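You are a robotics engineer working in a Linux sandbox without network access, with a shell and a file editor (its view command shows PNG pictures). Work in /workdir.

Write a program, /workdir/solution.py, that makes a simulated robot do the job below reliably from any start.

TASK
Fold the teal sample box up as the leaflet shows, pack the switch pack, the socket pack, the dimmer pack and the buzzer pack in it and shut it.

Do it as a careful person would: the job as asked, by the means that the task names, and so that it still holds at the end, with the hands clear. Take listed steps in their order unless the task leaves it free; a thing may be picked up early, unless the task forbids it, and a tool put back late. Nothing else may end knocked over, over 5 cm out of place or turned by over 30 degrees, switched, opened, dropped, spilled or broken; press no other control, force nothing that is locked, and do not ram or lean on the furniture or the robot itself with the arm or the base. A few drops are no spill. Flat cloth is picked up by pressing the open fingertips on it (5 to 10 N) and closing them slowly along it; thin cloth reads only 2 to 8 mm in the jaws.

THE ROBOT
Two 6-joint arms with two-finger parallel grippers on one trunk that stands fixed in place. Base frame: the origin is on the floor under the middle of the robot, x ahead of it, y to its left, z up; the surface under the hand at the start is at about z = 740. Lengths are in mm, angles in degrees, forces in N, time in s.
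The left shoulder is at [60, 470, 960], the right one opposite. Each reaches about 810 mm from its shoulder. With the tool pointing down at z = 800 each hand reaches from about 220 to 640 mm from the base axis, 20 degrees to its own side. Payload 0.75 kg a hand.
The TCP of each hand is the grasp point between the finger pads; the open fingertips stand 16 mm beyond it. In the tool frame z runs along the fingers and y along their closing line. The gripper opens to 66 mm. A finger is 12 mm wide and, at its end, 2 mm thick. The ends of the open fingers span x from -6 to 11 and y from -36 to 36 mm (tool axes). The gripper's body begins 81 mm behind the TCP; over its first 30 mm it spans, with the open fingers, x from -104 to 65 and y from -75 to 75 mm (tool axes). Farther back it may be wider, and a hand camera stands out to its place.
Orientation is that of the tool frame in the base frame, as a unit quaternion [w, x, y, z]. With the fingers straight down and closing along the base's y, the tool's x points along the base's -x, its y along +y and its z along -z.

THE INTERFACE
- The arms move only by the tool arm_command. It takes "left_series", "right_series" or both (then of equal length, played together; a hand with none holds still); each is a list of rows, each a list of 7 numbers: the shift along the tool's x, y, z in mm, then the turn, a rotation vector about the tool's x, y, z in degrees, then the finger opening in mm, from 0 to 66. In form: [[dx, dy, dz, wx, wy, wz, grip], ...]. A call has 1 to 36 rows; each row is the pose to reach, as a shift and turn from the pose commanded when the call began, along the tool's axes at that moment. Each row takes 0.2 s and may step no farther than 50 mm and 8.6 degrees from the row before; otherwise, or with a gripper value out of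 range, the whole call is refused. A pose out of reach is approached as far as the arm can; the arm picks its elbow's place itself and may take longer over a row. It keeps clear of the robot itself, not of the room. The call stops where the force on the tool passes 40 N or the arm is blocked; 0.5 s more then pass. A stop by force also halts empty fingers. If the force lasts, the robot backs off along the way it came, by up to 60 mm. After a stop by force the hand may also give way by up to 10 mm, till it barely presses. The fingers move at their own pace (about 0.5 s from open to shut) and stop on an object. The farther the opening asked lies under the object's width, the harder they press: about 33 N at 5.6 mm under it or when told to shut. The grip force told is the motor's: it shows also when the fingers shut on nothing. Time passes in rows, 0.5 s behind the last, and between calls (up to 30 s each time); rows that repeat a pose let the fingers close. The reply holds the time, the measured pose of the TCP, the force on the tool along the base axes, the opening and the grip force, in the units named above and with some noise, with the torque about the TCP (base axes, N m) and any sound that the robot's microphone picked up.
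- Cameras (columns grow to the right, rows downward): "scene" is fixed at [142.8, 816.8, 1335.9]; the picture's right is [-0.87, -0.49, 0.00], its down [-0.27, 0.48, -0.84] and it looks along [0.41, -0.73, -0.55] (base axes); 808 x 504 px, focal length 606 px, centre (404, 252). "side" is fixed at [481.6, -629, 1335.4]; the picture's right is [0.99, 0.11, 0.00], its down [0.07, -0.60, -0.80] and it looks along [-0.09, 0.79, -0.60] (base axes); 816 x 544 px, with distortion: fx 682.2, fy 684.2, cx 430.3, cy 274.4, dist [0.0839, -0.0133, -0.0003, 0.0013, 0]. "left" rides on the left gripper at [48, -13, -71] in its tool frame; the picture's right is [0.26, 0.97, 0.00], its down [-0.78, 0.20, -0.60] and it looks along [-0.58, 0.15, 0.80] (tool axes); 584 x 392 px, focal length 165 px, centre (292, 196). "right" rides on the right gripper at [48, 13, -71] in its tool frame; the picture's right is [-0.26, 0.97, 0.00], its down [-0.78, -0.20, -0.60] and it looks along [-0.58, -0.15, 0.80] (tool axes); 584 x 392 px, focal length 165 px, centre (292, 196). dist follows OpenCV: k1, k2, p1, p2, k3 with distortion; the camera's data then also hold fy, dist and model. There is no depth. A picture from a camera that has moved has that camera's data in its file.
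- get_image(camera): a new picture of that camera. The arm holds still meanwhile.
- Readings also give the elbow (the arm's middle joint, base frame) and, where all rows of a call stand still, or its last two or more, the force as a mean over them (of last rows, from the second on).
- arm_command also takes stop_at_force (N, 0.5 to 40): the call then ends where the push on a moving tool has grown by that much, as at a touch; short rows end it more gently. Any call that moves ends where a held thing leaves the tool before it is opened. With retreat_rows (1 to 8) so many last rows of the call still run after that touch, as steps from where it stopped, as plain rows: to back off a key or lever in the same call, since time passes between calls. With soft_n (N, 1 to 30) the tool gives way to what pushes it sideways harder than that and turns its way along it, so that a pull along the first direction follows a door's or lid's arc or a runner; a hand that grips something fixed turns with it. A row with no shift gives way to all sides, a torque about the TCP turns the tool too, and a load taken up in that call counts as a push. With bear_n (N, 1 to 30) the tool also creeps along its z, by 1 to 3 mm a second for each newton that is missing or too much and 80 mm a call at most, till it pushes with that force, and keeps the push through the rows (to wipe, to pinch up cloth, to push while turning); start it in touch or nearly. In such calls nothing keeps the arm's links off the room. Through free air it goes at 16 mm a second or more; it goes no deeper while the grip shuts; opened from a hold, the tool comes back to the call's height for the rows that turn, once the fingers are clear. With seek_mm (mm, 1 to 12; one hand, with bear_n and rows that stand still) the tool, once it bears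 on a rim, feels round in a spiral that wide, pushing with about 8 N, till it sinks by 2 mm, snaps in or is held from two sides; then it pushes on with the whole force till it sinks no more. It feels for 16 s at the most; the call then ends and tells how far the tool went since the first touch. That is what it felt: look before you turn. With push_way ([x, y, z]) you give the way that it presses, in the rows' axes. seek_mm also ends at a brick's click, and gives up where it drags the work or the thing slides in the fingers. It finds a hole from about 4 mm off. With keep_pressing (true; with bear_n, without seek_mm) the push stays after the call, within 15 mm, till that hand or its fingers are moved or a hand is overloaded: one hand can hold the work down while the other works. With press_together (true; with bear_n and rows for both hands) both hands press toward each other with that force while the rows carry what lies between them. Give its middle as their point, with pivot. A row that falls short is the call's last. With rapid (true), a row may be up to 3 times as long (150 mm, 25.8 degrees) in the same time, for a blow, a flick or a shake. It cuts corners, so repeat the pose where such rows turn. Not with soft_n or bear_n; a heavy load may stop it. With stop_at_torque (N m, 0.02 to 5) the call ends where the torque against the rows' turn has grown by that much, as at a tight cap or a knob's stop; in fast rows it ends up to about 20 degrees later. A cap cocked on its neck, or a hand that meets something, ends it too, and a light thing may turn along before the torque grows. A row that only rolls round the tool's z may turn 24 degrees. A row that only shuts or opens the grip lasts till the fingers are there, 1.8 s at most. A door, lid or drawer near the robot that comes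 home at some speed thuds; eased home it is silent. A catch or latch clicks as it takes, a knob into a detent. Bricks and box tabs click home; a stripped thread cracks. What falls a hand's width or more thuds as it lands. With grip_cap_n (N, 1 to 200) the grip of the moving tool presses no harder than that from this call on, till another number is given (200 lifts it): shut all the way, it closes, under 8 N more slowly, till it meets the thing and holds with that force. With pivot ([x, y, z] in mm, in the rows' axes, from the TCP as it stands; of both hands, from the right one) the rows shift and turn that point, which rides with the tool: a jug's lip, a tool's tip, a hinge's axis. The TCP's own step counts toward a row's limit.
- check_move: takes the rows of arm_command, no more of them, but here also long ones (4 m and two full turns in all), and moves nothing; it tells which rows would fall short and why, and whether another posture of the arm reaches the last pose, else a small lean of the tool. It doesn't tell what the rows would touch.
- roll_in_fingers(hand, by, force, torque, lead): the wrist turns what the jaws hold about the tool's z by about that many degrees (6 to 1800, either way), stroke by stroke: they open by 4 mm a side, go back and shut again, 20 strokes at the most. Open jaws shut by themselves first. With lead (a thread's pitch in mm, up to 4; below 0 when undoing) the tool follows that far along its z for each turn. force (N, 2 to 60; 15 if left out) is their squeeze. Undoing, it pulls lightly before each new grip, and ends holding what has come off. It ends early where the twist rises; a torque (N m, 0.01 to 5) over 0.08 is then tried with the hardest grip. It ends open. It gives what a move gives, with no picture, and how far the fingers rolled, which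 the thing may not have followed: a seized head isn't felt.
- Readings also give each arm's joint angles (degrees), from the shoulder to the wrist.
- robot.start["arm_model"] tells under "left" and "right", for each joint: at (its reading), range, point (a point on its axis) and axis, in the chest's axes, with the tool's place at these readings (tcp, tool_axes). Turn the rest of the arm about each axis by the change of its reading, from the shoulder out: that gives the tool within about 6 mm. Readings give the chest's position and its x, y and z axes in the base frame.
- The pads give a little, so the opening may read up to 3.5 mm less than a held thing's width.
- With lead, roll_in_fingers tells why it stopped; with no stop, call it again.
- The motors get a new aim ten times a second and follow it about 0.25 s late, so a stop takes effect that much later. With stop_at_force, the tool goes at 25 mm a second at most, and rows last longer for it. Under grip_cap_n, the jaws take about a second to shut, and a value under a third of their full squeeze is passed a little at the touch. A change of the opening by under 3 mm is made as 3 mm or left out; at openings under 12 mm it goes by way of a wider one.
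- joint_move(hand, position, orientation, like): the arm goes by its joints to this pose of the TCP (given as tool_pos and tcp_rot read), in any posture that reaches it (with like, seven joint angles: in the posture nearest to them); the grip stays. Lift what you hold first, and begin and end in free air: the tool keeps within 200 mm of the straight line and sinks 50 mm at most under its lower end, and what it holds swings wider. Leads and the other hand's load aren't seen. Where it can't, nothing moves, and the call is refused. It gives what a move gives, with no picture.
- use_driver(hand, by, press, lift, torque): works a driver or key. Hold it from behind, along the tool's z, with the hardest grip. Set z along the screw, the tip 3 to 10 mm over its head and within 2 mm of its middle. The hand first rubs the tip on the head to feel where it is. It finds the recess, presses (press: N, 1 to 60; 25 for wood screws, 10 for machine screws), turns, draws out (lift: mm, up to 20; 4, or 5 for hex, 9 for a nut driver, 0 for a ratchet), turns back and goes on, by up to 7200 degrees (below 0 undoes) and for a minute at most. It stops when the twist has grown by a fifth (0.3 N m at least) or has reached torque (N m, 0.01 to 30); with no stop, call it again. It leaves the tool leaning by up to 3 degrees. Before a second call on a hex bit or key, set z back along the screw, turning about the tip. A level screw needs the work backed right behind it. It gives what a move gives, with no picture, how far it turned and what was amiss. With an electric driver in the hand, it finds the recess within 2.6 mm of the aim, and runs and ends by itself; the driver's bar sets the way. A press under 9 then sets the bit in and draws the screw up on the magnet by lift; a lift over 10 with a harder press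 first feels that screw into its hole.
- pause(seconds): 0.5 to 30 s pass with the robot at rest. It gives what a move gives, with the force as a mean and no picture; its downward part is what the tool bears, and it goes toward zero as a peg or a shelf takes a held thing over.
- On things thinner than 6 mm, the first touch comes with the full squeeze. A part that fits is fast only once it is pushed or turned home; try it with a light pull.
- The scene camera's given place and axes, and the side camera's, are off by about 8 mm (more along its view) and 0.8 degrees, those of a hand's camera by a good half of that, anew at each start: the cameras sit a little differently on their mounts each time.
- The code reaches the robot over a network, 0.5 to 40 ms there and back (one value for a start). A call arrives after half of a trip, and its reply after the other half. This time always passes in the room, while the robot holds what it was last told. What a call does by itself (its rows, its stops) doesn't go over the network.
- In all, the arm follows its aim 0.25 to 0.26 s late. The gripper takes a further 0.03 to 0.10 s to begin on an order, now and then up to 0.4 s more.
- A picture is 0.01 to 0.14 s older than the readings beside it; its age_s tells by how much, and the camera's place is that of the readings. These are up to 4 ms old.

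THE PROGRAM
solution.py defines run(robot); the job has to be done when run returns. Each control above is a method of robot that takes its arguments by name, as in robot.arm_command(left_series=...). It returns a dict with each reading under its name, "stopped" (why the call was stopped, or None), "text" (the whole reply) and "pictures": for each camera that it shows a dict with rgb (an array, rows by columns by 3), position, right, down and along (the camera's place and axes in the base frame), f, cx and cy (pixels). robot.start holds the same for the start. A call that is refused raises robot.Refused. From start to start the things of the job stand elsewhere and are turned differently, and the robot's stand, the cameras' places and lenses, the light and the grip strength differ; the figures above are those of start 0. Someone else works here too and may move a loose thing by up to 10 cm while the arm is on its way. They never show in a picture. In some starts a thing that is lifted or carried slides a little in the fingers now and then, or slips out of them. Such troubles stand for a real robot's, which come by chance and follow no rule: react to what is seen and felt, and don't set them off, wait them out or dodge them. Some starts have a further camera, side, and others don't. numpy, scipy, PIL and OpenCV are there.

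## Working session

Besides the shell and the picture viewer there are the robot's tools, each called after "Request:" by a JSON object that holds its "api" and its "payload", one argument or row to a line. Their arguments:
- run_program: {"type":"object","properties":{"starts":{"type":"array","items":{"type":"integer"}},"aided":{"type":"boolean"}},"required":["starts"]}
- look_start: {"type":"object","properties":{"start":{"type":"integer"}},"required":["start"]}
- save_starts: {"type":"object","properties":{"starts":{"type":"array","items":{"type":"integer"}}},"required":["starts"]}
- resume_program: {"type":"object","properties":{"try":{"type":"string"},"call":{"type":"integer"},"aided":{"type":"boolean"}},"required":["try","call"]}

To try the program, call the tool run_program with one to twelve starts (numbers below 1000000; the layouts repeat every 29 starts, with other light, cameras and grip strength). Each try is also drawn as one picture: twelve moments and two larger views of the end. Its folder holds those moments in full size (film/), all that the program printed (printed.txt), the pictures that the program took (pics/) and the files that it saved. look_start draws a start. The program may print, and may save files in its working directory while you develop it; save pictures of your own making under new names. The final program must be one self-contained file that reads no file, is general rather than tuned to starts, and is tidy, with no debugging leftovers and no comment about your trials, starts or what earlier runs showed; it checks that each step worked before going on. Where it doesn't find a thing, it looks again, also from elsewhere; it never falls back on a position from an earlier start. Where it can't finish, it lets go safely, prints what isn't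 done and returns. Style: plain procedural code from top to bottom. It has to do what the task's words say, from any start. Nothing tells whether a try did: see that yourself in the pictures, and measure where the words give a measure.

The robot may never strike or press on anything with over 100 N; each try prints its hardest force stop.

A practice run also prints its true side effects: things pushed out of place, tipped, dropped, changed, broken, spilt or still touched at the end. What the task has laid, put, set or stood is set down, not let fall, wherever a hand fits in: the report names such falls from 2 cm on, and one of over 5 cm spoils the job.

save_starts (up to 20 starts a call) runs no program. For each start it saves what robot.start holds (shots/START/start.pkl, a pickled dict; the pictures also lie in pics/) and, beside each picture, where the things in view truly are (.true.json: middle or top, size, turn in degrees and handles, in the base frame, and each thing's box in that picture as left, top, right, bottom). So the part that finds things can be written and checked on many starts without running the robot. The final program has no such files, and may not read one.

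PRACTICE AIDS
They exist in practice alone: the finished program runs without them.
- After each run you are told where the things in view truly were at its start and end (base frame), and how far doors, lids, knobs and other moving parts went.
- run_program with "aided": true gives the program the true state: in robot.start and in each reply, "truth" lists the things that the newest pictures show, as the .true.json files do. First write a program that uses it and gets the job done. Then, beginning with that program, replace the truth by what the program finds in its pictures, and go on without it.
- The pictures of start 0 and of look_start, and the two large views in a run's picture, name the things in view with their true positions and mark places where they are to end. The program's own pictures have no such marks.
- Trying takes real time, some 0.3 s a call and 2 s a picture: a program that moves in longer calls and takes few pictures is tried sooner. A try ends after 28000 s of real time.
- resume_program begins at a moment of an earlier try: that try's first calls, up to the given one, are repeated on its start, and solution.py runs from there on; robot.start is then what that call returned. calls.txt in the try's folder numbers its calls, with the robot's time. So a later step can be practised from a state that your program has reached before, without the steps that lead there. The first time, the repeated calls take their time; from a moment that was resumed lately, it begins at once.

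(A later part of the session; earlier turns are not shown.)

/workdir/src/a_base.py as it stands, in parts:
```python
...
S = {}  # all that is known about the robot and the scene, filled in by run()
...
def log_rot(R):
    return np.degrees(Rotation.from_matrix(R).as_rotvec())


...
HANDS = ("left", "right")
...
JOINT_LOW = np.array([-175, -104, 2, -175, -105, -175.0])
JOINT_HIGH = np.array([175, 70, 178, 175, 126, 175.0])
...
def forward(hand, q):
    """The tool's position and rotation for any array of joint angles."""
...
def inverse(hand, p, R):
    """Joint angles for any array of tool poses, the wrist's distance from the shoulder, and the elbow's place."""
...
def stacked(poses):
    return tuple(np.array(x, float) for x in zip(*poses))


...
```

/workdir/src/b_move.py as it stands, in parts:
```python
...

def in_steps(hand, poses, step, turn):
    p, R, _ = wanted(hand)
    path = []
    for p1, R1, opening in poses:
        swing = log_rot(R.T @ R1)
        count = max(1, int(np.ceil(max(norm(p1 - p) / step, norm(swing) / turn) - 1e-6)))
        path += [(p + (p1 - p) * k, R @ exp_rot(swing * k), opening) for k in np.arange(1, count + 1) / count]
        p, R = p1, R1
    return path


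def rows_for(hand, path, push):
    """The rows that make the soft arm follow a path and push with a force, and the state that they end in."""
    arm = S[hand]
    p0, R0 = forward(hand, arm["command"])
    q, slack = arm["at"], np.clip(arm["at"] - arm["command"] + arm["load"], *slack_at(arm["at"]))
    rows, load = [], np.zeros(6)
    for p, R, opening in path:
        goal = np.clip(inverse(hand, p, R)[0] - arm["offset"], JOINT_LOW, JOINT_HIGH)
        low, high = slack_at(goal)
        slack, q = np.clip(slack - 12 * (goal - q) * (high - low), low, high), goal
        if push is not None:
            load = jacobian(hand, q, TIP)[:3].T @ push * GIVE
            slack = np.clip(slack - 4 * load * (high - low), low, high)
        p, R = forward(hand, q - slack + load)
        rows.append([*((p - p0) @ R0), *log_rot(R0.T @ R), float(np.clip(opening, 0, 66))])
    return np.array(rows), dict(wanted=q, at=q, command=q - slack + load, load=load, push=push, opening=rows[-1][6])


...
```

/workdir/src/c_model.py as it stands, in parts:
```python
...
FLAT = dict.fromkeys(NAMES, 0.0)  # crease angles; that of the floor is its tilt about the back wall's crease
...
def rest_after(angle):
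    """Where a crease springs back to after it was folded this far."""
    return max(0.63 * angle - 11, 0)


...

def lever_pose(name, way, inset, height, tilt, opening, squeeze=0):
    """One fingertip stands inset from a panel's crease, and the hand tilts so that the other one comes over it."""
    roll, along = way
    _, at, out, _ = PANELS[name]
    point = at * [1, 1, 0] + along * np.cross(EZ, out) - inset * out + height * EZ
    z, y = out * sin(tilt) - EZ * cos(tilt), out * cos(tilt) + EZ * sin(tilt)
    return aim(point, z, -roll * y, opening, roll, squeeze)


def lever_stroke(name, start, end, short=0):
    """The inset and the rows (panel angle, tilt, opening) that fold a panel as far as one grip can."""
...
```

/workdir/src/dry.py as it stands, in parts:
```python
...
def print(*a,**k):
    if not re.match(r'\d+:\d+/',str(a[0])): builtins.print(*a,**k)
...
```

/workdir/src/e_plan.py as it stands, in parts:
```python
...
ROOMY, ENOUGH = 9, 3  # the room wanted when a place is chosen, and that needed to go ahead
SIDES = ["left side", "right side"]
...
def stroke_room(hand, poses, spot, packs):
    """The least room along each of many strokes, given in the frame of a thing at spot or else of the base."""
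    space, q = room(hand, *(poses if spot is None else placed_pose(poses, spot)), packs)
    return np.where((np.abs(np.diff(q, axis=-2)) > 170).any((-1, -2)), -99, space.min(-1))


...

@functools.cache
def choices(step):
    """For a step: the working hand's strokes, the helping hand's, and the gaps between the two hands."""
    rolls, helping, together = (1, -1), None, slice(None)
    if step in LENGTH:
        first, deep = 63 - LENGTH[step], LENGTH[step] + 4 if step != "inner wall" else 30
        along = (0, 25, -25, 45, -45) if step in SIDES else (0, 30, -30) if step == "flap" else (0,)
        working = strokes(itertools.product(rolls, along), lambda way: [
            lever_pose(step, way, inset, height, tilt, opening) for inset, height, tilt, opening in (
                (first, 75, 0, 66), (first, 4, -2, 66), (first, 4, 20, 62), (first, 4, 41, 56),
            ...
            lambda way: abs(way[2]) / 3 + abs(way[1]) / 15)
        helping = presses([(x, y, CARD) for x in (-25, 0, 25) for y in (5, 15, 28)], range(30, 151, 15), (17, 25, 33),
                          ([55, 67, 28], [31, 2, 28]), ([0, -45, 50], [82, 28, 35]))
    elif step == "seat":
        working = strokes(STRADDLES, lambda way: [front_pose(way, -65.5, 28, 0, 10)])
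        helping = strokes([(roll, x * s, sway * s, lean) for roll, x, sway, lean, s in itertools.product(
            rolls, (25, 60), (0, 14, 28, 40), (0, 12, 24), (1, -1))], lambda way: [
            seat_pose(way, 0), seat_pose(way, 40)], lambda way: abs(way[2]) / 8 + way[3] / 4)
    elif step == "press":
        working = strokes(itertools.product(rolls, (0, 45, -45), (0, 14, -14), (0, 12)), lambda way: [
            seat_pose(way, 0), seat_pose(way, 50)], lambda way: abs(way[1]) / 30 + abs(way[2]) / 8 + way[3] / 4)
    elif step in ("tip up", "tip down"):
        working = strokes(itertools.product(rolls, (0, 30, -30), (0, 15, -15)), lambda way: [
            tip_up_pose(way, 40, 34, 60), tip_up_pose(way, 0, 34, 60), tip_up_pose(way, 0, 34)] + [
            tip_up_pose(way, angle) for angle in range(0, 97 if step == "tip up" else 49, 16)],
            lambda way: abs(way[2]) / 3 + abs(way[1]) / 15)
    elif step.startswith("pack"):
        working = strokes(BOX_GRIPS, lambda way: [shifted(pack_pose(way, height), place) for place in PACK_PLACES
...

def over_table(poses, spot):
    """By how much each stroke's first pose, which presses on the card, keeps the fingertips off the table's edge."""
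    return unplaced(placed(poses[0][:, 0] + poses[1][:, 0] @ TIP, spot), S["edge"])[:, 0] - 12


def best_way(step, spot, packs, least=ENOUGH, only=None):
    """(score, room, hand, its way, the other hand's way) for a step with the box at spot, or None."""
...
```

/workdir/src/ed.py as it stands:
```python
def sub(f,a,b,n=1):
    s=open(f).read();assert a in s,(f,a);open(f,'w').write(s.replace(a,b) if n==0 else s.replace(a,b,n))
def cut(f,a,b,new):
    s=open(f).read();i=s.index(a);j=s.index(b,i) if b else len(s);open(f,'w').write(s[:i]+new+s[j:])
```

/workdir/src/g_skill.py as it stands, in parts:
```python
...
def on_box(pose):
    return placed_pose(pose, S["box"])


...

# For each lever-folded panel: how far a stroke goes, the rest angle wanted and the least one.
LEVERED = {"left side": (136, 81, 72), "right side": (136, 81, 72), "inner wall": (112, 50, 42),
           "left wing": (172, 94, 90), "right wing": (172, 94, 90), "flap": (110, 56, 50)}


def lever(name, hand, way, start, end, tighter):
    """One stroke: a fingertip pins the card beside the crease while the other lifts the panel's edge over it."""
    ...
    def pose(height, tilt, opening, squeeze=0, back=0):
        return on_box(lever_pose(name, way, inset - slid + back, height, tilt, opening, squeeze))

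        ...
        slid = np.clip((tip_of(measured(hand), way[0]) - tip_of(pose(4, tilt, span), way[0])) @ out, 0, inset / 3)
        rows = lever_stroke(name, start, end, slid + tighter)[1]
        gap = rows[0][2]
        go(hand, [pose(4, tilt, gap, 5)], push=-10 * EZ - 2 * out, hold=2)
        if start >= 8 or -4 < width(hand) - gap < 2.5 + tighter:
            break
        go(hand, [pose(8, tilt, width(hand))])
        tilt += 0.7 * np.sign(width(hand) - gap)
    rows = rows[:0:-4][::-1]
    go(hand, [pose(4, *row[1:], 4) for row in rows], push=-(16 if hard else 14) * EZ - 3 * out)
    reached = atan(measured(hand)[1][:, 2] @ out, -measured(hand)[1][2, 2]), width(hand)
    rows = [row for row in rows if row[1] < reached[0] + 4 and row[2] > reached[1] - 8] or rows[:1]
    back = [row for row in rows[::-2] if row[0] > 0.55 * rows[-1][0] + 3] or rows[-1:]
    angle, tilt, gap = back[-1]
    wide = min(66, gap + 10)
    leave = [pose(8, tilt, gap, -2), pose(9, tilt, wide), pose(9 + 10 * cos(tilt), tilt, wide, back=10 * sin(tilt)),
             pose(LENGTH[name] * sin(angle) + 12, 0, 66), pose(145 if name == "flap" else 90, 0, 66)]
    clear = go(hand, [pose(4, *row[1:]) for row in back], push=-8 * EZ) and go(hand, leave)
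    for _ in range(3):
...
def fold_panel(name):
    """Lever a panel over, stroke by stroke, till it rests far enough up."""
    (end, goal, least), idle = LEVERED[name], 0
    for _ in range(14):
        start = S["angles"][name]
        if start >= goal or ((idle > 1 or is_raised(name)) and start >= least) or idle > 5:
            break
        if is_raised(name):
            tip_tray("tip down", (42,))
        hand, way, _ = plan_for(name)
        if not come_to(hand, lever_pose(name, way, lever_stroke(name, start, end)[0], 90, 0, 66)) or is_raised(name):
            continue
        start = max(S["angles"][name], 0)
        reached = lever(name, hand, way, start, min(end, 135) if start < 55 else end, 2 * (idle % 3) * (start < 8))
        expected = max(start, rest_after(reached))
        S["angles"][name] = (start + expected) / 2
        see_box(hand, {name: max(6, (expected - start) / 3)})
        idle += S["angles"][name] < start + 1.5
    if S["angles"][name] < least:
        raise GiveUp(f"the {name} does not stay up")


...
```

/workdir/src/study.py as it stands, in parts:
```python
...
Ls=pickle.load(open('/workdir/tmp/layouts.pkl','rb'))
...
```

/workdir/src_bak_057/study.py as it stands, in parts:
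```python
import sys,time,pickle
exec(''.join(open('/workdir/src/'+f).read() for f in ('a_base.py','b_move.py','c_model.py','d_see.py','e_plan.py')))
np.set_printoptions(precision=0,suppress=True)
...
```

```bash
cd /workdir/src; grep -n "def " d_see.py; sed -n '/^def doubts/,/^def box_evidence/p' d_see.py; cat study.py; cat z_dev.py
```

```text
10:def camera_of(hand, q=None):
17:def project(view, points):
30:def sample(picture, pixels, order=0):
35:def view_of(camera, picture):
70:def told_mount(hand, picture):
76:def look(camera):
86:def search(evidence, spots):
97:def best_spot(evidence, spots, shift, turn):
109:def covered(moves, eye, points, own, nearer):
120:def box_edges(view, spot, angles):
140:def find_edges(view, points, away, along, reach):
158:def fit_box(view, spot, angles, doubt, reaches, without=()):
196:def scan_crease(view, spot, angles, name, doubt):
198:    def support(angle):
210:def box_evidence(view, angles, spot):
218:def doubts(spot, shift, turn, creases=()):
222:def track_box(view, spot, unsure):
239:def hsv_of(view):
246:def on_plane(view, pixels, z):
251:def patches(view, name, vivid):
260:def patch_place(view, outline, height):
268:def fit_pack(view, outline, stance, hidden):
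277:    def misses(spot):
286:def find_pack(view, name, stances=((PACK, 0),)):
298:def glimpses(view, name):
305:def find_leaflet(views):
324:def find_table_edge(views):
352:def fit_line(picture, a, b, reach):
368:def fingertip_corners(light, guess, outline):
390:def camera_mount(hand, picture):
def doubts(spot, shift, turn, creases=()):
    return np.r_[spot, spot, spot / 2, [shift] * 3, [turn] * 3, [dict(creases).get(name, 0) for name in NAMES]]


def track_box(view, spot, unsure):
    """The box's spot and creases from one picture, or None; unsure tells by how much some creases may be off."""
    shift, turn = (0.5, 0.2) if view["camera"] in HANDS else (2, 0.2)
    creases = {name: 3 if abs(angle) > 4 else 0.7 for name, angle in S["angles"].items() if name not in S["locked"]}
    angles = dict(S["angles"])
    fit = fit_box(view, spot, angles, doubts(8, shift, turn, creases), (16, 9, 5), unsure) or fit_box(
        view, spot, angles, doubts(8, shift, turn, {**creases, **unsure}), (16, 9, 5))
    if fit is None:
        return None
    for name in NAMES:
        if name in unsure or (name in fit["lost"] and name in creases):
            angles[name] = scan_crease(fit["view"], fit["spot"], angles, name, unsure.get(name, 3))
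    fit = fit_box(view, fit["spot"], angles, doubts(8, shift, turn, {**creases, **unsure}), (6, 4, 3))
    sure = fit and fit["count"] >= 30 and fit["share"] > 0.5 and np.diag(fit["spread"])[:3].max() < 4 ** 2
    return fit if sure else None


def hsv_of(view):
    if "hsv" not in view:
        view["hsv"] = cv2.split(cv2.cvtColor(cv2.GaussianBlur(view["rgb"].astype(np.float32), (0, 0), 0.7),
                                             cv2.COLOR_RGB2HSV))
    return view["hsv"]


def on_plane(view, pixels, z):
    ray = np.c_[(pixels - view["centre"]) / view["f"], np.ones(len(pixels))] @ view["axes"].T
    return view["at"] + ray * ((z - view["at"][2]) / np.minimum(ray[:, 2:], -1e-3))


def patches(view, name, vivid):
    """The outlines of the patches that have a pack's colour, at least so vividly."""
    hue, saturation, value = hsv_of(view)
    own, spread, least = PACK_COLOURS[name]
    mask = (np.abs(wrap(hue - own)) < spread) & (saturation > least) & (saturation * value > vivid)
    mask = cv2.morphologyEx(mask.astype(np.uint8), cv2.MORPH_CLOSE, np.ones((3, 3), np.uint8))
    return [line[:, 0].astype(float) for line in cv2.findContours(mask, cv2.RETR_EXTERNAL, cv2.CHAIN_APPROX_NONE)[0]]


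def patch_place(view, outline, height):
    """Where a patch lies if it is at this height and the mm to a pixel there; None if no pack could look so."""
    middle = on_plane(view, (outline.min(0) + outline.max(0))[None] / 2, TABLE + height)[0]
    scale = (middle - view["at"]) @ view["axes"][:, 2] / view["f"][0]
    fits = 100 < middle[0] < 800 and abs(middle[1]) < 600 and 35 < np.ptp(outline, axis=0).max() * scale < 150
    return (middle[:2], scale) if fits else None


def fit_pack(view, outline, stance, hidden):
    """(misfit in mm, spot) of a pack that stands so, or None. hidden: how readily its foot is taken to be hidden."""
    (size, floor), ways = stance, np.c_[cos(np.arange(0, 360, 10)), sin(np.arange(0, 360, 10))]
    place = patch_place(view, outline, floor + size[2] / 2)
    clear = place and sample(view["clear"], outline[(outline @ ways.T).argmax(0)] + 2 * ways) > 0
    if place is None or clear.sum() < 22:
        return None
    corners, reach = grid((-.5, .5), (-.5, .5), (0, 1)) * size + floor * EZ, (outline @ ways.T).max(0) + 0.2

    def misses(spot):
        excess = (project(view, placed(corners, spot)) @ ways.T - reach)[:, clear]
        return excess.max(0) - hidden * (excess.max(0).clip(0) - excess[1::2].max(0).clip(0))

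    fit = min((least_squares(misses, [*place[0], yaw], loss="soft_l1", max_nfev=12) for yaw in (10, 70, 130)),
              key=lambda f: f.cost)
    return np.sqrt(np.mean(fit.fun ** 2)) * place[1] + (36 - clear.sum()) / 20, fit.x


def find_pack(view, name, stances=((PACK, 0),)):
    """(misfit in mm, spot, stance) of the patch that looks most like this pack, or None."""
    for vivid in VIVID:
        found = [(fit[0] + 0.3 * (stance is not stances[0]), fit[1], stance)
                 for outline, stance in itertools.product(patches(view, name, vivid), stances)
                 for fit in [fit_pack(view, outline, stance, 0.75 * (len(stances) > 1))] if fit]
        best = min(found, key=lambda f: f[0], default=None)
        if best and best[0] < 3:
            return best
    return None


def glimpses(view, name):
    """The places within reach where something of a pack's colour and about its size shows, hidden in part or not."""
    places = (patch_place(view, outline, 20) for vivid in VIVID for outline in patches(view, name, vivid)
              if cv2.contourArea(outline.astype(np.float32)) > 0.15 * np.ptp(outline, axis=0).max() ** 2)
    return [place for place, _ in filter(None, places) if 200 < place[0] < 720 and abs(place[1]) < 450]


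def find_leaflet(views):
    """The spot in the middle of the leaflet's front foot, with x pointing behind it; or None."""
    width, length, lean = LEAFLET
    up = np.array([sin(lean), 0, cos(lean)])
    inside, outside = (np.array([y * EY + s * up for y, s in points]) for points in (
        np.r_[grid(np.linspace(-.47, .47, 16) * width, (8, 18, length - 10)),
              grid((8 - width / 2, width / 2 - 8), np.linspace(20, length - 20, 12))],
        np.r_[grid(np.linspace(-.47, .47, 16) * width, (-14, length + 14)),
              grid((-14 - width / 2, width / 2 + 14), np.linspace(20, length - 20, 8))]))
    evidence = []
    for view in views:
        table = np.median(sample(view["light"], project(view, placed(grid((-150, 150), range(-100, 200, 25), [0]),
                                                                     S["box"]))))
        white = (hsv_of(view)[1] < 0.25) & (view["light"] > 1.35 * max(table, 80))
        evidence.append((view, white.astype(np.float32) * view["clear"], inside, outside))
    spot, score = best_spot(evidence, grid(range(300, 900, 20), range(-100, 600, 25), range(-30, 76, 7)), 20, 6)
    return spot if score > 0.15 else None


def find_table_edge(views):
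    """The table's near edge, which shows as a brown line: a spot on it whose x axis points across the table."""
    points = []
    for view in views:
        red, green, blue = cv2.split(cv2.GaussianBlur(view["rgb"].astype(np.float32), (0, 0), 0.6))
        warm = (red - (green + blue) / 2) / (red + 20)
        ridge = cv2.morphologyEx(warm, cv2.MORPH_TOPHAT, np.ones((7, 7), np.uint8))
        rows, columns = np.nonzero((ridge > 0.05) & (warm > 0.07) & (green > blue) & (view["clear"] > 0))
        points.append(on_plane(view, np.c_[columns, rows], TABLE))
    points = np.concatenate(points)
    points = points[(np.abs(points[:, :2] - [330, 50]) < [230, 420]).all(1)]
    points = points[beyond(hull(RIM_POINT), unplaced(points, S["box"])) > 8]
    for spot in S["packs"].values():
        points = points[norm(points[:, :2] - spot[:2]) > 60]
    things = np.array([[*spot[:2], TABLE] for spot in [S["box"], *S["packs"].values()]])
    best = (0, 0, 0)
    for yaw in range(-60, 61):
        x, y, _ = unplaced(points, (0, 0, yaw)).T
        cells = np.histogram2d(x, y, [np.arange(0, 501, 4), np.arange(-700, 701, 12)])[0] > 0
        length = (cells[1:] | cells[:-1]).sum(1) - 0.5 * np.roll((cells[1:] | cells[:-1]).sum(1), -5)
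        length[4 * np.arange(1, 125) > unplaced(things, (0, 0, yaw))[:, 0].min() - 20] = 0
        best = max(best, (length.max(), 4 * length.argmax() + 4, yaw))
    length, distance, yaw = best
    if length < 8:
        distance, yaw = things[:, 0].min() - 60, 0
    return np.array([distance * cos(yaw), distance * sin(yaw), yaw])


def fit_line(picture, a, b, reach):
    """The straight edge from dark to light that runs near the points a and b."""
    along = np.linspace(0, 1, max(6, int(norm(b - a))))[:, None]
    normal, steps = unit(b - a)[::-1] * [1, -1], np.arange(-reach - 1, reach + 1.1, 0.25)
    profile = sample(picture, (a + (b - a) * along)[:, None] + normal * steps[:, None], 1)
    rise = profile[:, 8:] - profile[:, :-8]
    k = rise.argmax(1).clip(1, rise.shape[1] - 2)
    low, top, high = (rise[np.arange(len(k)), k + d] for d in (-1, 0, 1))
    offset = steps[4:-4][k] + (0.125 * (low - high) / (low - 2 * top + high - 1e-6)).clip(-.25, .25)
    terms, line = np.c_[np.ones(len(along)), along], np.array([np.median(offset), 0])
    for _ in range(6):
        weights = top.clip(0, 40) / (1 + ((offset - terms @ line) / 0.4) ** 2) + 1e-6
        line = np.linalg.solve(terms.T @ (terms * weights[:, None]), terms.T @ (weights * offset))
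    return np.cross([*(a + normal * line[0]), 1], [*(b + normal * line.sum()), 1])


def fingertip_corners(light, guess, outline):
    """The two corners of a fingertip, from its outline's three edges (as pairs of pixels from the guess)."""
    edges = np.array(outline, float)
    starts = np.where((norm(edges[:, 0]) < norm(edges[:, 1]))[:, None], edges[:, 0], edges[:, 1])
    ways = edges.sum(1) - 2 * starts
    points = starts + unit(ways) * (np.linspace(0.05, 0.95, 12)[:, None] * norm(ways).clip(0, 35))[..., None]
    normals = 2.5 * unit(edges[:, 1] - edges[:, 0])[:, ::-1] * [1, -1]
    places = grid(range(-26, 27), range(-26, 27))[:, None, None] + guess
    contrast = np.log((sample(light, places + points + normals, 1) + 15) / (
        sample(light, places + points - normals, 1) + 15))
    lines = []
    for a, b in edges + places[contrast.clip(-.2, .5).mean((1, 2)).argmax(), 0]:
        trim = (b - a) * (0.08 if norm(b - a) > 20 else 0.2)
        a, b = a + trim, b - trim
        for reach in (6 if norm(b - a) > 20 else 3, 2):
            line = fit_line(light, a, b, reach)
            a, b = (p - line[:2] * (line @ [*p, 1]) / (line[:2] @ line[:2]) for p in (a, b))
        lines.append(line)
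    corners = np.cross(lines[1], [lines[0], lines[2]])
    return corners[:, :2] / corners[:, 2:]


def camera_mount(hand, picture):
    """The place and the axes of a hand's camera in the tool frame, from where it sees the open fingertips."""
    rgb = picture["rgb"] if hand == "left" else picture["rgb"][:, ::-1]
    light = cv2.GaussianBlur(rgb.max(2).astype(np.float32), (0, 0), 0.7)
    near = fingertip_corners(light, (236, 152), [((-70, 9), (0, 0)), ((0, 0), (0, 11)), ((0, 11), (-28, 72))])
    far = fingertip_corners(light, (346, 180), [((2, 62), (-6, 12)), ((-6, 12), (0, 0)), ((0, 0), (55, 31))])[::-1]
    axes, place = HAND_VIEW.as_matrix(), 0
    for pixels, x, weight in zip(zip(near, far), (8.9, -1.3), (0.65, 0.35)):
        rays = np.c_[(np.array(pixels) - [291.5, 195.5]) / picture["f"], [1, 1]] @ axes.T
        lengths = np.linalg.lstsq(rays.T * [-1, 1], 66.5 * EY, rcond=None)[0]
        place = place + weight * ([x, 0, 16] - lengths @ rays / 2)
    if not norm(place - [48, -13, -71]) < 20:
        place = np.array([48.0, -13, -71])
    mirror = np.diag([1, SIDE[hand], 1])
    return mirror @ place, mirror @ axes @ np.diag([SIDE[hand], 1, 1])


# planner over layouts, following the real flow with the moves stubbed
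import sys,time,pickle,glob
exec(''.join(open(f).read()+'\n\n' for f in sorted(glob.glob('/workdir/src/[a-h]_*.py'))))
np.set_printoptions(precision=0,suppress=True)
Ls=pickle.load(open('/workdir/tmp/layouts.pkl','rb'))
out=[]
def rest(h): pass
def let_up(): S['holding']=None
def see_box(*a,**k): pass
def at_rest(h): return True
def carry(name,hand,grip,goal):
    S['packs'][name]=np.array(goal)+(0 if is_inside(goal) else rng.normal(size=3)*[3,3,2]);out.append(f'{name[:2]}{hand[0].upper()}'+(str(on_floor(goal)[:2]).replace(' ','') if is_inside(goal) else str(goal[:2])));return True
def slide_box(struck,legs):
    if not all(put_aside(name, swept_by(legs)) for name in struck): return
    S['box']=legs[-1][-1]+rng.normal(size=3)*[4,4,1];out.append(f"->{S['box']}L{len(legs)}")
def do(st,**after):
    h,w,hp=plan_for(st);r=best_way(st,S['box'],S['packs'],-9);r=r[1] if r else -99
    out.append(st.replace('left ','l').replace('right ','r')[:2]+f'{h[0].upper()}{r:.0f}' if r<7 or st in('roll','lid') else '.');S['angles'].update(after)
def fold_panel(n):
    if is_raised(n): tip_tray('tip down',(42,))
    do(n,**{n:60 if n=='flap' else 88})
def fold_ear(n): do(n,**{n:88})
def tip_tray(st,a): do(st,**{"floor":min(a[-1],35),"back wall":35});out.append("T")
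def press_tabs_home(): do('press')
if __name__=='__main__':
  for s in map(int,sys.argv[1:] or range(29)):
    rng=np.random.default_rng(s);b,P,L,E=Ls[s%29];sh=rng.normal(size=3)*[6,6,.5];b=b+sh;P={k:v+sh+rng.normal(size=3)*[2,2,1] for k,v in P.items()};E=E+rng.normal(size=3)*[4,4,1];S.update(box=b,packs=dict(P),leaflet=L,edge=E,angles=dict(FLAT),rooms={},holding=None,shunned=set(),plan=None,stance={},packed={});t=time.time();out.clear()
    S.update({h:dict(offset=rng.normal(size=6)*[1,.5,.7,2.5,1.2,2]) for h in HANDS})
    along=unplaced([[*thing[:2], TABLE] for thing in [b,*P.values()]],E)[:,1];S["table's span"]=along.min()-45,along.max()+200
    try:
        fold_sides()
        for n in EARS: fold_ear(n)
        do('inner wall');do('roll',**ROLLED);fold_back_wall();fold_lid_parts()
        for n in PACK_COLOURS: pack_in(n)
        do('lid')
    except GiveUp as e: out.append('!!!'+str(e))
    print(s,*[o for o in out if o[:2] not in('sw','so','di','bu','.','T')],round(time.time()-t),flush=True)


# ======== dev hooks
import sys,pickle,time,traceback
D=dict(n=0,last={},t0=time.process_time(),obs=[])
SHORT={'left side':'LS','right side':'RS','left front ear':'LF','right front ear':'RF','left back ear':'LB','right back ear':'RB','front wall':'FW','wall top':'WT','inner wall':'IW','back wall':'BW','lid':'LID','left wing':'LW','right wing':'RW','flap':'FL'}
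LOG=open('log.txt','w',buffering=1)
def f0(v): return ' '.join(f'{x:.0f}' for x in v)
def f1(v): return ' '.join(f'{x:.1f}' for x in v)
def tangles():
    T={t['name'].replace('teal sample box','').strip().replace('lid wing','wing').replace('lid flap','flap'):t for t in (D.get('truth') or [])}
    return T,{n:T[n]['now'] for n in SHORT if n in T and 'now' in T[n]}
def tline():
    T,A=tangles();out=[]
    if '' in T:
        b=T[''];k=f"{f0(b['centre'][:2])} y{b['yaw']:.0f} z{b['centre'][2]-740:.0f} t{b['tilt']}"
        if k!=D['last'].get('b'): D['last']['b']=k;out.append(k)
    for n,a in A.items():
        if abs(a-D['last'].get(n,0))>=1: D['last'][n]=a;out.append(f'{SHORT[n]}={a:.0f}')
    for n in PACK_COLOURS:
        if n in T:
            k=f"{f0(T[n]['centre'])} y{T[n]['yaw']:.0f} t{T[n]['tilt']}"
            if k!=D['last'].get(n): D['last'][n]=k;out.append(n[:3]+':'+k)
    return ' '.join(out)
def log(*a): print(f"{D['n']} t{S.get('reply',{}).get('time_s',0):.0f}",*a,file=LOG)
class Proxy:
    def __init__(s,r): s.r=r;s.start=r.start;s.Refused=r.Refused;D['truth']=r.start.get('truth')
    def __getattr__(s,k):
        def f(**a):
            D['c']=D.get('c',0)+1
            if D['c']>CALLS: raise KeyError('call limit')
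            r=getattr(s.r,k)(**a);D['n']+=1;D['truth']=r.get('truth') or D.get('truth');return r
        return f
_go=go
def go(hand,poses,*a,**k):
    ok=_go(hand,poses,*a,**k);fr=sys._getframe(1);r=S['reply'];m=measured(hand)
    log(f"{fr.f_code.co_name}:{fr.f_lineno}",hand[0],'+['+f0(unplaced(tip_of(m,1),S['box']))+'] -['+f0(unplaced(tip_of(m,-1),S['box']))+']',f"e{norm(tip_of(m)-tip_of(wanted(hand))):.1f} w{m[2]:.1f} F{norm(np.array(r[hand+'_ft_force'])):.0f} |",tline(),*[l[:90] for l in r['text'].split('\n') if l and not re.match(r'(left|right)_|time_s|chest|stop|force stops|.*joints allow',l)],'' if ok else 'STOP '+str(r['stopped'])[:80])
    return ok
_track=track_box
def track_box(view,spot,unsure):
    f=_track(view,spot,unsure);A=tangles()[1]
    D['obs'].append(dict(n=D['n'],view={k:view[k] for k in('camera','rgb','dist','at','f','centre','axes','clear')},spot=spot,unsure=unsure,angles=dict(S['angles']),true=A,tb=tangles()[0].get('')))
    log(' track',view['camera'],f and f"d[{f1(f['spot']-S['box'])}] at {f1(f['spot'])} n{f['count']} s{f['share']:.2f} "+' '.join(f"{SHORT[n]}={f['angles'][n]:.0f}/{A.get(n,-1):.0f}"+(f"~{f['spread'][(9+NAMES.index(n),)*2]**.5:.1f}" if n in unsure else '') for n in SHORT if n in unsure or abs(f['angles'][n]-A.get(n,f['angles'][n]))>4))
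    return f
_look=look
def look(c):
    p=c in HANDS and measured(c)[0];v=_look(c)
    if c in HANDS and norm(measured(c)[0]-p)>.5: log(' crept',f1(measured(c)[0]-p))
    return v
def logged(name,show=lambda r:r):
    fn=globals()[name]
    def w(*a,**k):
        t=time.process_time();r=fn(*a,**k);log(' '+name,*[x for x in a if isinstance(x,str)],show(r),f'{time.process_time()-t:.1f}s');return r
    globals()[name]=w
np.set_printoptions(precision=1,suppress=True,linewidth=200)
logged('plan_for');logged('better_spot',lambda r:r and (r[0],[l[-1] for l in r[1]]));logged('best_carry');logged('free_path',lambda r:(len(r[0]),round(r[1],1)))
logged('arm_errors',lambda r:(round(r.cost),np.abs(r.fun).max().round(1),r.x[24:],r.x[:6],r.x[12:18]));logged('fit_blank',lambda f:f and (int(f['count']),round(f['share'],2)));logged('survey',lambda r:(S['packs'],S['leaflet'],S['edge']))
_lfp=look_for_pack
def look_for_pack(name,hand=None):
    r=_lfp(name,hand);t=tangles()[0].get(name);sz,fl=stance_of(name)
    log(' found',name[:3],r,f0(S['packs'][name]),f"h{sz[2]:.0f}+{fl:.0f}",t and f"true {f0(t['centre'])} y{t['yaw']:.0f} t{t['tilt']}",*(['in',f0(on_floor(S['packs'][name]))] if is_inside(S['packs'][name]) else []));return r
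def mark(i): pickle.dump((D['n'],{k:v for k,v in S.items() if k not in('robot','rooms','reply')}|{'reply':{k:v for k,v in S['reply'].items() if k!='pictures'},'rooms':{}}),open(f'state_{i}.pkl','wb'))
def marking(name):
    fn=globals()[name]
    def w(*a,**k):
        D[name]=D.get(name,0)+1;mark(name+str(D[name]));return fn(*a,**k)
    globals()[name]=w
for _n in ('lift_front','roll_over','squeeze_shut','seat_tabs','swing_lid','press_lid'): marking(_n)
def marked(i,text,action):
    def w(*a):
        if i: mark(i)
        log('STEP',i,text);action(*a)
        print(f"{i}:{D['n']}/{S['reply'].get('time_s',0):.0f}s",end=' ')
    return w
STEPS=[(t,marked(i,t,f),a) for i,(t,f,a) in enumerate(STEPS)]
_run=run
def run(robot):
    global STEPS
    STEPS=STEPS[FIRST:LAST+1]
    if STATE:
        D['n'],s=min((pickle.loads(bytes.fromhex(x)) for x in STATE),key=lambda x:sum(norm(np.subtract(x[1]['reply'][h+'_tool_pos'],robot.start[h+'_tool_pos'])) for h in HANDS));S.update({'stance':{},'packed':{}},**s);[S[h].setdefault('push',None) for h in HANDS]
    if 'experiment' in globals(): STEPS=[('experiment',experiment,())]
    try: _run(Proxy(robot))
    except Exception as e: log(traceback.format_exc());print('CRASH',repr(e)[:100],[(f.name,f.lineno) for f in traceback.extract_tb(e.__traceback__)[-3:]])
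    print(f"cpu {time.process_time()-D['t0']:.0f}",' '.join(f'{SHORT[n]}={a:.0f}' for n,a in tangles()[1].items()))
    for o in D['obs']: o['view']['rgb']=cv2.imencode('.png',o['view']['rgb'])[1];o['view']['clear']=cv2.imencode('.png',o['view']['clear'])[1]
    pickle.dump(D['obs'],open('obs.pkl','wb'))
```

```bash
cd /workdir/src; cat > /tmp/e.py <<'EOF'
from ed import *
# lever reach
sub('b_move.py','''        p, R = forward(hand, q - slack + load)
        rows.append([*((p - p0) @ R0), *log_rot(R0.T @ R), float(np.clip(opening, 0, 66))])
    return np.array(rows), dict(wanted=q, at=q, command=q - slack + load, load=load, push=push, opening=rows[-1][6])
''','''        command = np.clip(q - slack + load, JOINT_LOW + 0.2, JOINT_HIGH - 0.2)
        p, R = forward(hand, command)
        rows.append([*((p - p0) @ R0), *log_rot(R0.T @ R), float(np.clip(opening, 0, 66))])
    return np.array(rows), dict(wanted=q, at=q, command=command, load=load, push=push, opening=rows[-1][6])
''')
sub('b_move.py','''def in_steps(hand, poses, step, turn):''','''def reaches(hand, pose):
    """Whether an arm gets to a pose with enough to spare that it can still push there."""
    q, stretch, _ = inverse(hand, *pose[:2])
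    q = q - S[hand]["offset"]
    return stretch < 603 and np.minimum(q - JOINT_LOW, JOINT_HIGH - q).min() > 1.5


def in_steps(hand, poses, step, turn):''')
sub('g_skill.py','''# For each lever-folded panel: how far a stroke goes, the rest angle wanted and the least one.
LEVERED = {"left side": (136, 81, 72), "right side": (136, 81, 72), "inner wall": (112, 50, 42),
           "left wing": (172, 94, 90), "right wing": (172, 94, 90), "flap": (110, 56, 50)}


''','')
sub('c_model.py','''def lever_pose(name, way''','''# For each lever-folded panel: how far a stroke goes, the rest angle wanted and the least one.
LEVERED = {"left side": (136, 81, 72), "right side": (136, 81, 72), "inner wall": (112, 50, 42),
           "left wing": (172, 94, 90), "right wing": (172, 94, 90), "flap": (110, 56, 50)}


def lever_pose(name, way''')
sub('g_skill.py','''    rows = rows[:0:-4][::-1]
''','''    rows = rows[:0:-4][::-1]
    rows = rows[:1] + list(itertools.takewhile(lambda row: reaches(hand, pose(4, *row[1:])), rows[1:]))
''')
sub('e_plan.py','''def over_table(poses, spot):''','''@functools.cache
def last_strokes(name):
    """For each way to lever a panel: the pose in which its last stroke ends."""
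    end, goal, _ = LEVERED[name]
    inset, rows = lever_stroke(name, goal - 4, end)
    return stacked(stacked([lever_pose(name, way, inset, 4, *rows[-1][1:])]) for way in choices(name)[0][0])


def over_table(poses, spot):''')
sub('e_plan.py','''        if step == "press":
            space = np.minimum(space, over''','''        if step in LEVERED:
            space = np.minimum(space, stroke_room(hand, last_strokes(step), spot, packs).clip(ENOUGH)[:, None])
        if step == "press":
            space = np.minimum(space, over''')
sub('g_skill.py','''        idle += S["angles"][name] < start + 1.5
''','''        idle += S["angles"][name] < start + 1.5
        if start <= 65 < S["angles"][name]:
            S["plan"] = None
''')
EOF
PYTHONPATH=. python3 /tmp/e.py; cat > /tmp/t.py <<'EOF'
import glob
exec(''.join(open(f).read()+'\n\n' for f in sorted(glob.glob('/workdir/src/[a-h]_*.py'))))
for n,(end,goal,least) in LEVERED.items():
    for st in (0,23,45,60,goal-4):
        i,r=lever_stroke(n,st,min(end,135) if st<55 else end);print(n,st,round(i,1),np.round(r[0],0),np.round(r[-1],0))
EOF
python3 /tmp/t.py; (cd /workdir/src_bak_068 && sed -i 's#/workdir/src/#/workdir/src_bak_068/#' study.py && python3 study.py > /tmp/st_old.txt 2>&1 &) ; python3 study.py > /tmp/st_new.txt 2>&1; sleep 5; cat /tmp/st_old.txt | cut -c1-200; echo; cat /tmp/st_new.txt | cut -c1-200
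```

```text
left side 0 13.0 [ 0. -2. 62.] [54. 41. 57.]
left side 23 16.4 [23. -0. 60.] [78. 41. 50.]
left side 45 28.5 [45. -0. 60.] [135.  40.  20.]
left side 60 39.6 [60. -0. 60.] [136.  40.  27.]
left side 77 53.8 [77. -0. 60.] [136.  38.  37.]
right side 0 13.0 [ 0. -2. 62.] [54. 41. 57.]
right side 23 16.4 [23. -0. 60.] [78. 41. 50.]
right side 45 28.5 [45. -0. 60.] [135.  40.  20.]
right side 60 39.6 [60. -0. 60.] [136.  40.  27.]
right side 77 53.8 [77. -0. 60.] [136.  38.  37.]
inner wall 0 4.5 [ 0. -2. 53.] [48. 41. 50.]
inner wall 23 17.5 [23. -0. 60.] [79. 41. 49.]
inner wall 45 29.2 [45. -0. 60.] [112.  40.  34.]
inner wall 60 36 [60. -0. 56.] [112.  40.  40.]
inner wall 46 29.9 [46. -0. 60.] [112.  40.  35.]
left wing 0 21.2 [ 0. -2. 62.] [65. 42. 53.]
left wing 23 23.6 [23. -0. 60.] [89. 41. 44.]
left wing 45 33.6 [45. -0. 60.] [135.  40.  23.]
left wing 60 42.8 [60. -0. 60.] [172.  15.  14.]
left wing 90 46 [90. -0. 46.] [172.  13.  16.]
right wing 0 21.2 [ 0. -2. 62.] [65. 42. 53.]
right wing 23 23.6 [23. -0. 60.] [89. 41. 44.]
right wing 45 33.6 [45. -0. 60.] [135.  40.  23.]
right wing 60 42.8 [60. -0. 60.] [172.  15.  14.]
right wing 90 46 [90. -0. 46.] [172.  13.  16.]
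flap 0 21.2 [ 0. -2. 62.] [65. 42. 53.]
flap 23 23.6 [23. -0. 60.] [89. 41. 44.]
flap 45 33.6 [45. -0. 60.] [110.  40.  38.]
flap 60 42.8 [60. -0. 60.] [110.  37.  45.]
flap 52 37.7 [52. -0. 60.] [110.  40.  41.]
0 ->[376. 159.  15.]L1 roR16 ->[392. 139.   1.]L1 liL39 9
1 lsL7 ->[358. 156.  15.]L1 roR22 ->[393. 133.   0.]L1 liL39 7
2 ->[338. 141.  16.]L1 roR15 ->[398. 141.   0.]L1 liL39 5
3 ->[382. -20.  31.]L1 roR17 ->[354. -16. -16.]L1 ->[388. -19.  16.]L1 liL10 6
4 ->[379.  81. -31.]L1 roR18 ->[399.  61. -14.]L1 liL32 5
5 ->[345. 140.  15.]L1 roR16 ->[391. 135.   0.]L1 liL39 6
6 ->[351. 161.  16.]L1 roR12 ->[394. 144.  -1.]L1 liL39 6
7 ->[374. 158.  14.]L1 ->[377. 164.  14.]L1 lsL6 roR12 ->[395. 144.  -1.]L1 liL39 12
8 ->[362. 131.  -0.]L1 roR18 ->[401. 118.   2.]L1 liL39 11
9 ->[ 367.  156. -347.]L2 lfR6 roR19 ->[ 394.  140. -359.]L1 liL39 17
10 ->[349. 133.  15.]L1 roR19 ->[396. 121.   1.]L1 liL39 7
11 ->[354. 139.  -1.]L1 roR14 ->[397. 143.  -0.]L1 liL39 11
12 ->[375. 159.  15.]L1 lsL4 roR16 ->[396. 138.   0.]L1 liL39 10
13 ->[377. 119.  31.]L1 ->[339. 139.  14.]L1 roR20 ->[323.  94.  -1.]L1 ->[472. -34.  30.]L1 ->[428.  19.  16.]L1 liL28 15
14 lfL6 ->[383. 160.  14.]L1 roR13 ->[395. 136.   1.]L1 liL39 15
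15 ->[368. 157.  15.]L1 roR19 ->[397. 141.  -1.]L1 liL39 15
16 inL6 ->[355. 158.  15.]L1 roR4 ->[401. 131.  -0.]L1 liL39 9
17 ->[379. 118.  15.]L1 roR20 ->[394. 120.  -1.]L1 liL39 12
18 ->[334. 180.  30.]L1 roR7 ->[444. 183.  15.]L1 liL16 5
19 ->[382. 155.  15.]L1 lfL7 roR17 ->[390. 138.  -1.]L1 liL39 13
20 ->[379. 160.  15.]L2 lfL7 inL5 roR15 ->[397. 137.  -1.]L1 liL39 13
21 ->[352. 137.  29.]L1 roR9 ->[399. 142.  -0.]L1 liL39 6
22 ->[372.  78. -29.]L1 roR8 ->[371.  31. -14.]L1 liL32 13
23 ->[402.  48. -16.]L1 roR19 liL30 5
24 ->[388. 162.  16.]L1 lfL6 roR11 ->[436. 158.  15.]L1 liL18 12
25 rfL-0 ->[381. -20.  30.]L1 roR17 ->[354.  -2. -13.]L1 ->[347.   2.  -0.]L1 liL16 10
26 ->[448. 219. -16.]L1 ->[395. 135.  30.]L1 roR26 ->[402. 144.   3.]L1 liL35 15
27 roR11 ->[443. 156.  15.]L1 liL27 6
28 ->[362. 301.  45.]L1 ->[385.  -6.   1.]L2 roR21 ->[346.  43. -17.]L1 ->[347.  39.  -2.]L1 liL18 30

0 ->[376. 159.  15.]L1 roR16 ->[392. 139.   1.]L1 liL39 9
1 lsL7 ->[358. 156.  15.]L1 roR22 ->[393. 133.   0.]L1 liL39 7
2 ->[338. 141.  16.]L1 roR15 ->[398. 141.   0.]L1 liL39 6
3 ->[382. -20.  31.]L1 roR17 ->[354. -16. -16.]L1 ->[388. -19.  16.]L1 liL10 6
4 ->[379.  81. -31.]L1 roR18 ->[399.  61. -14.]L1 liL32 6
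5 ->[345. 140.  15.]L1 roR16 ->[391. 135.   0.]L1 liL39 6
6 ->[351. 161.  16.]L1 roR12 ->[394. 144.  -1.]L1 liL39 6
7 ->[374. 158.  14.]L1 ->[377. 164.  14.]L1 lsL6 roR12 ->[395. 144.  -1.]L1 liL39 13
8 lsL3 ->[362. 131.  -0.]L1 roR18 ->[401. 118.   2.]L1 liL39 12
9 ->[ 367.  156. -347.]L2 lfR6 roR19 ->[ 394.  140. -359.]L1 liL39 17
10 ->[349. 133.  15.]L1 roR19 ->[396. 121.   1.]L1 liL39 7
11 ->[354. 139.  -1.]L1 roR14 ->[397. 143.  -0.]L1 liL39 12
12 ->[375. 159.  15.]L1 lsL4 roR16 ->[396. 138.   0.]L1 liL39 11
13 ->[377. 119.  31.]L1 ->[339. 139.  14.]L1 roR20 ->[323.  94.  -1.]L1 ->[487.   6.  45.]L1 ->[428.  19.  16.]L1 liL28 15
14 lfL6 ->[383. 160.  14.]L1 roR13 ->[395. 136.   1.]L1 liL39 15
15 ->[368. 157.  15.]L1 roR19 ->[397. 141.  -1.]L1 liL39 16
16 inL6 ->[355. 158.  15.]L1 roR4 ->[401. 131.  -0.]L1 liL39 10
17 ->[379. 118.  15.]L1 roR20 ->[394. 120.  -1.]L1 liL39 7
18 ->[334. 180.  30.]L1 roR7 ->[444. 183.  15.]L1 liL16 5
19 ->[382. 155.  15.]L1 lfL7 roR17 ->[390. 138.  -1.]L1 liL39 14
20 ->[379. 160.  15.]L2 lfL7 inL5 roR15 ->[397. 137.  -1.]L1 liL39 14
21 ->[352. 137.  29.]L1 roR9 ->[399. 142.  -0.]L1 liL39 6
22 ->[372.  78. -29.]L1 roR8 ->[371.  31. -14.]L1 liL32 12
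23 ->[402.  48. -16.]L1 roR19 liL30 5
24 lsL3 ->[388. 162.  16.]L1 lfL6 roR11 ->[436. 158.  15.]L1 liL18 13
25 rfL-0 ->[396. -40.  30.]L1 roR20 ->[354.  -2. -13.]L1 ->[347.   2.  -0.]L1 liL16 10
26 lsL3 ->[448. 219. -16.]L1 ->[395. 135.  30.]L1 roR26 ->[402. 144.   3.]L1 liL35 17
27 roR11 ->[443. 156.  15.]L1 liL27 5
28 ->[362. 301.  45.]L1 ->[346.   3.  -2.]L2 ->[347.  -1.  13.]L1 roR18 ->[346.  48. -14.]L1 ->[351.  38.  -0.]L1 liL19 26
```

```bash
cd /workdir/src; cat > /tmp/t.py <<'EOF'
import sys
sys.argv=sys.argv[:1]
src=open('/workdir/src/study.py').read().split("if __name__")[0]
exec(src)
for s in list(range(29))*2:
    rng=np.random.default_rng();b,P,L,E=Ls[s%29];sh=rng.normal(size=3)*[6,6,.5];b=b+sh;S.update(box=b,packs=dict(P),leaflet=L,edge=E,angles=dict(FLAT),rooms={},holding=None,shunned=set(),plan=None,stance={},packed={})
    S.update({h:dict(offset=rng.normal(size=6)*[1,.5,.7,2.5,1.2,2]) for h in HANDS})
    o=[]
    for name in SIDES:
        w=best_way(name,b,(),0)
        if not w: o.append(name+' none');continue
        hand,way=w[2:4];st=0;seq=[]
        for k in range(5):
            inset,rows=lever_stroke(name,st,135 if st<55 else 136);rows=rows[:0:-4][::-1];full=rows[-1][0]
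            rows=rows[:1]+list(itertools.takewhile(lambda row: reaches(hand,on_box(lever_pose(name,way,inset,4,*row[1:]))),rows[1:]))
            seq.append(f'{rows[-1][0]:.0f}'+('' if rows[-1][0]==full else '!'));st=max(st,rest_after(rows[-1][0]))
        if w[1]<6 or '!' in ''.join(seq): o.append(f'{name} {hand} room {w[1]:.0f} '+' '.join(seq))
    if o: print(s,b,o)
EOF
python3 /tmp/t.py
```

```text
1 [365. 174. -18.] ['left side left room 1 54 78 132 136 137']
6 [388. 164.  -6.] ['left side left room 2 54 78 132 136 137']
8 [434. 118. -23.] ['left side left room 3 54 78 132 108! 108!', 'right side none']
12 [340. 128.   3.] ['left side none']
13 [320. 154.  19.] ['left side none']
18 [370. 196.  12.] ['left side none']
20 [514. 184.  14.] ['right side left room 4 54 78 132 136 137']
24 [465. 137. -16.] ['left side left room 3 54 78 96! 96! 96!', 'right side none']
26 [504. 189.  -4.] ['left side left room 3 54 78 108! 96! 96!', 'right side none']
27 [368. 158.  17.] ['left side left room 1 54 78 132 136 137']
28 [274. 343.  34.] ['left side none']
1 [364. 178. -19.] ['left side left room 1 54 78 132 136 137']
7 [376. 100.  12.] ['left side left room 1 54 78 132 136 137']
8 [435. 116. -24.] ['left side left room 3 54 78 120! 101! 101!', 'right side none']
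12 [340. 133.   2.] ['left side none']
13 [323. 148.  18.] ['left side none']
19 [373. 139.  16.] ['left side left room 4 54 78 132 136 137']
20 [513. 176.  14.] ['right side left room 3 54 78 132 136 137']
24 [451. 146. -17.] ['right side none']
26 [511. 201.  -4.] ['left side left room 3 54 78 104! 96! 96!', 'right side none']
27 [366. 162.  18.] ['left side left room 2 54 78 132 136 137']
28 [276. 352.  34.] ['left side none', 'right side left room 4 54 78 132 136 137']
```

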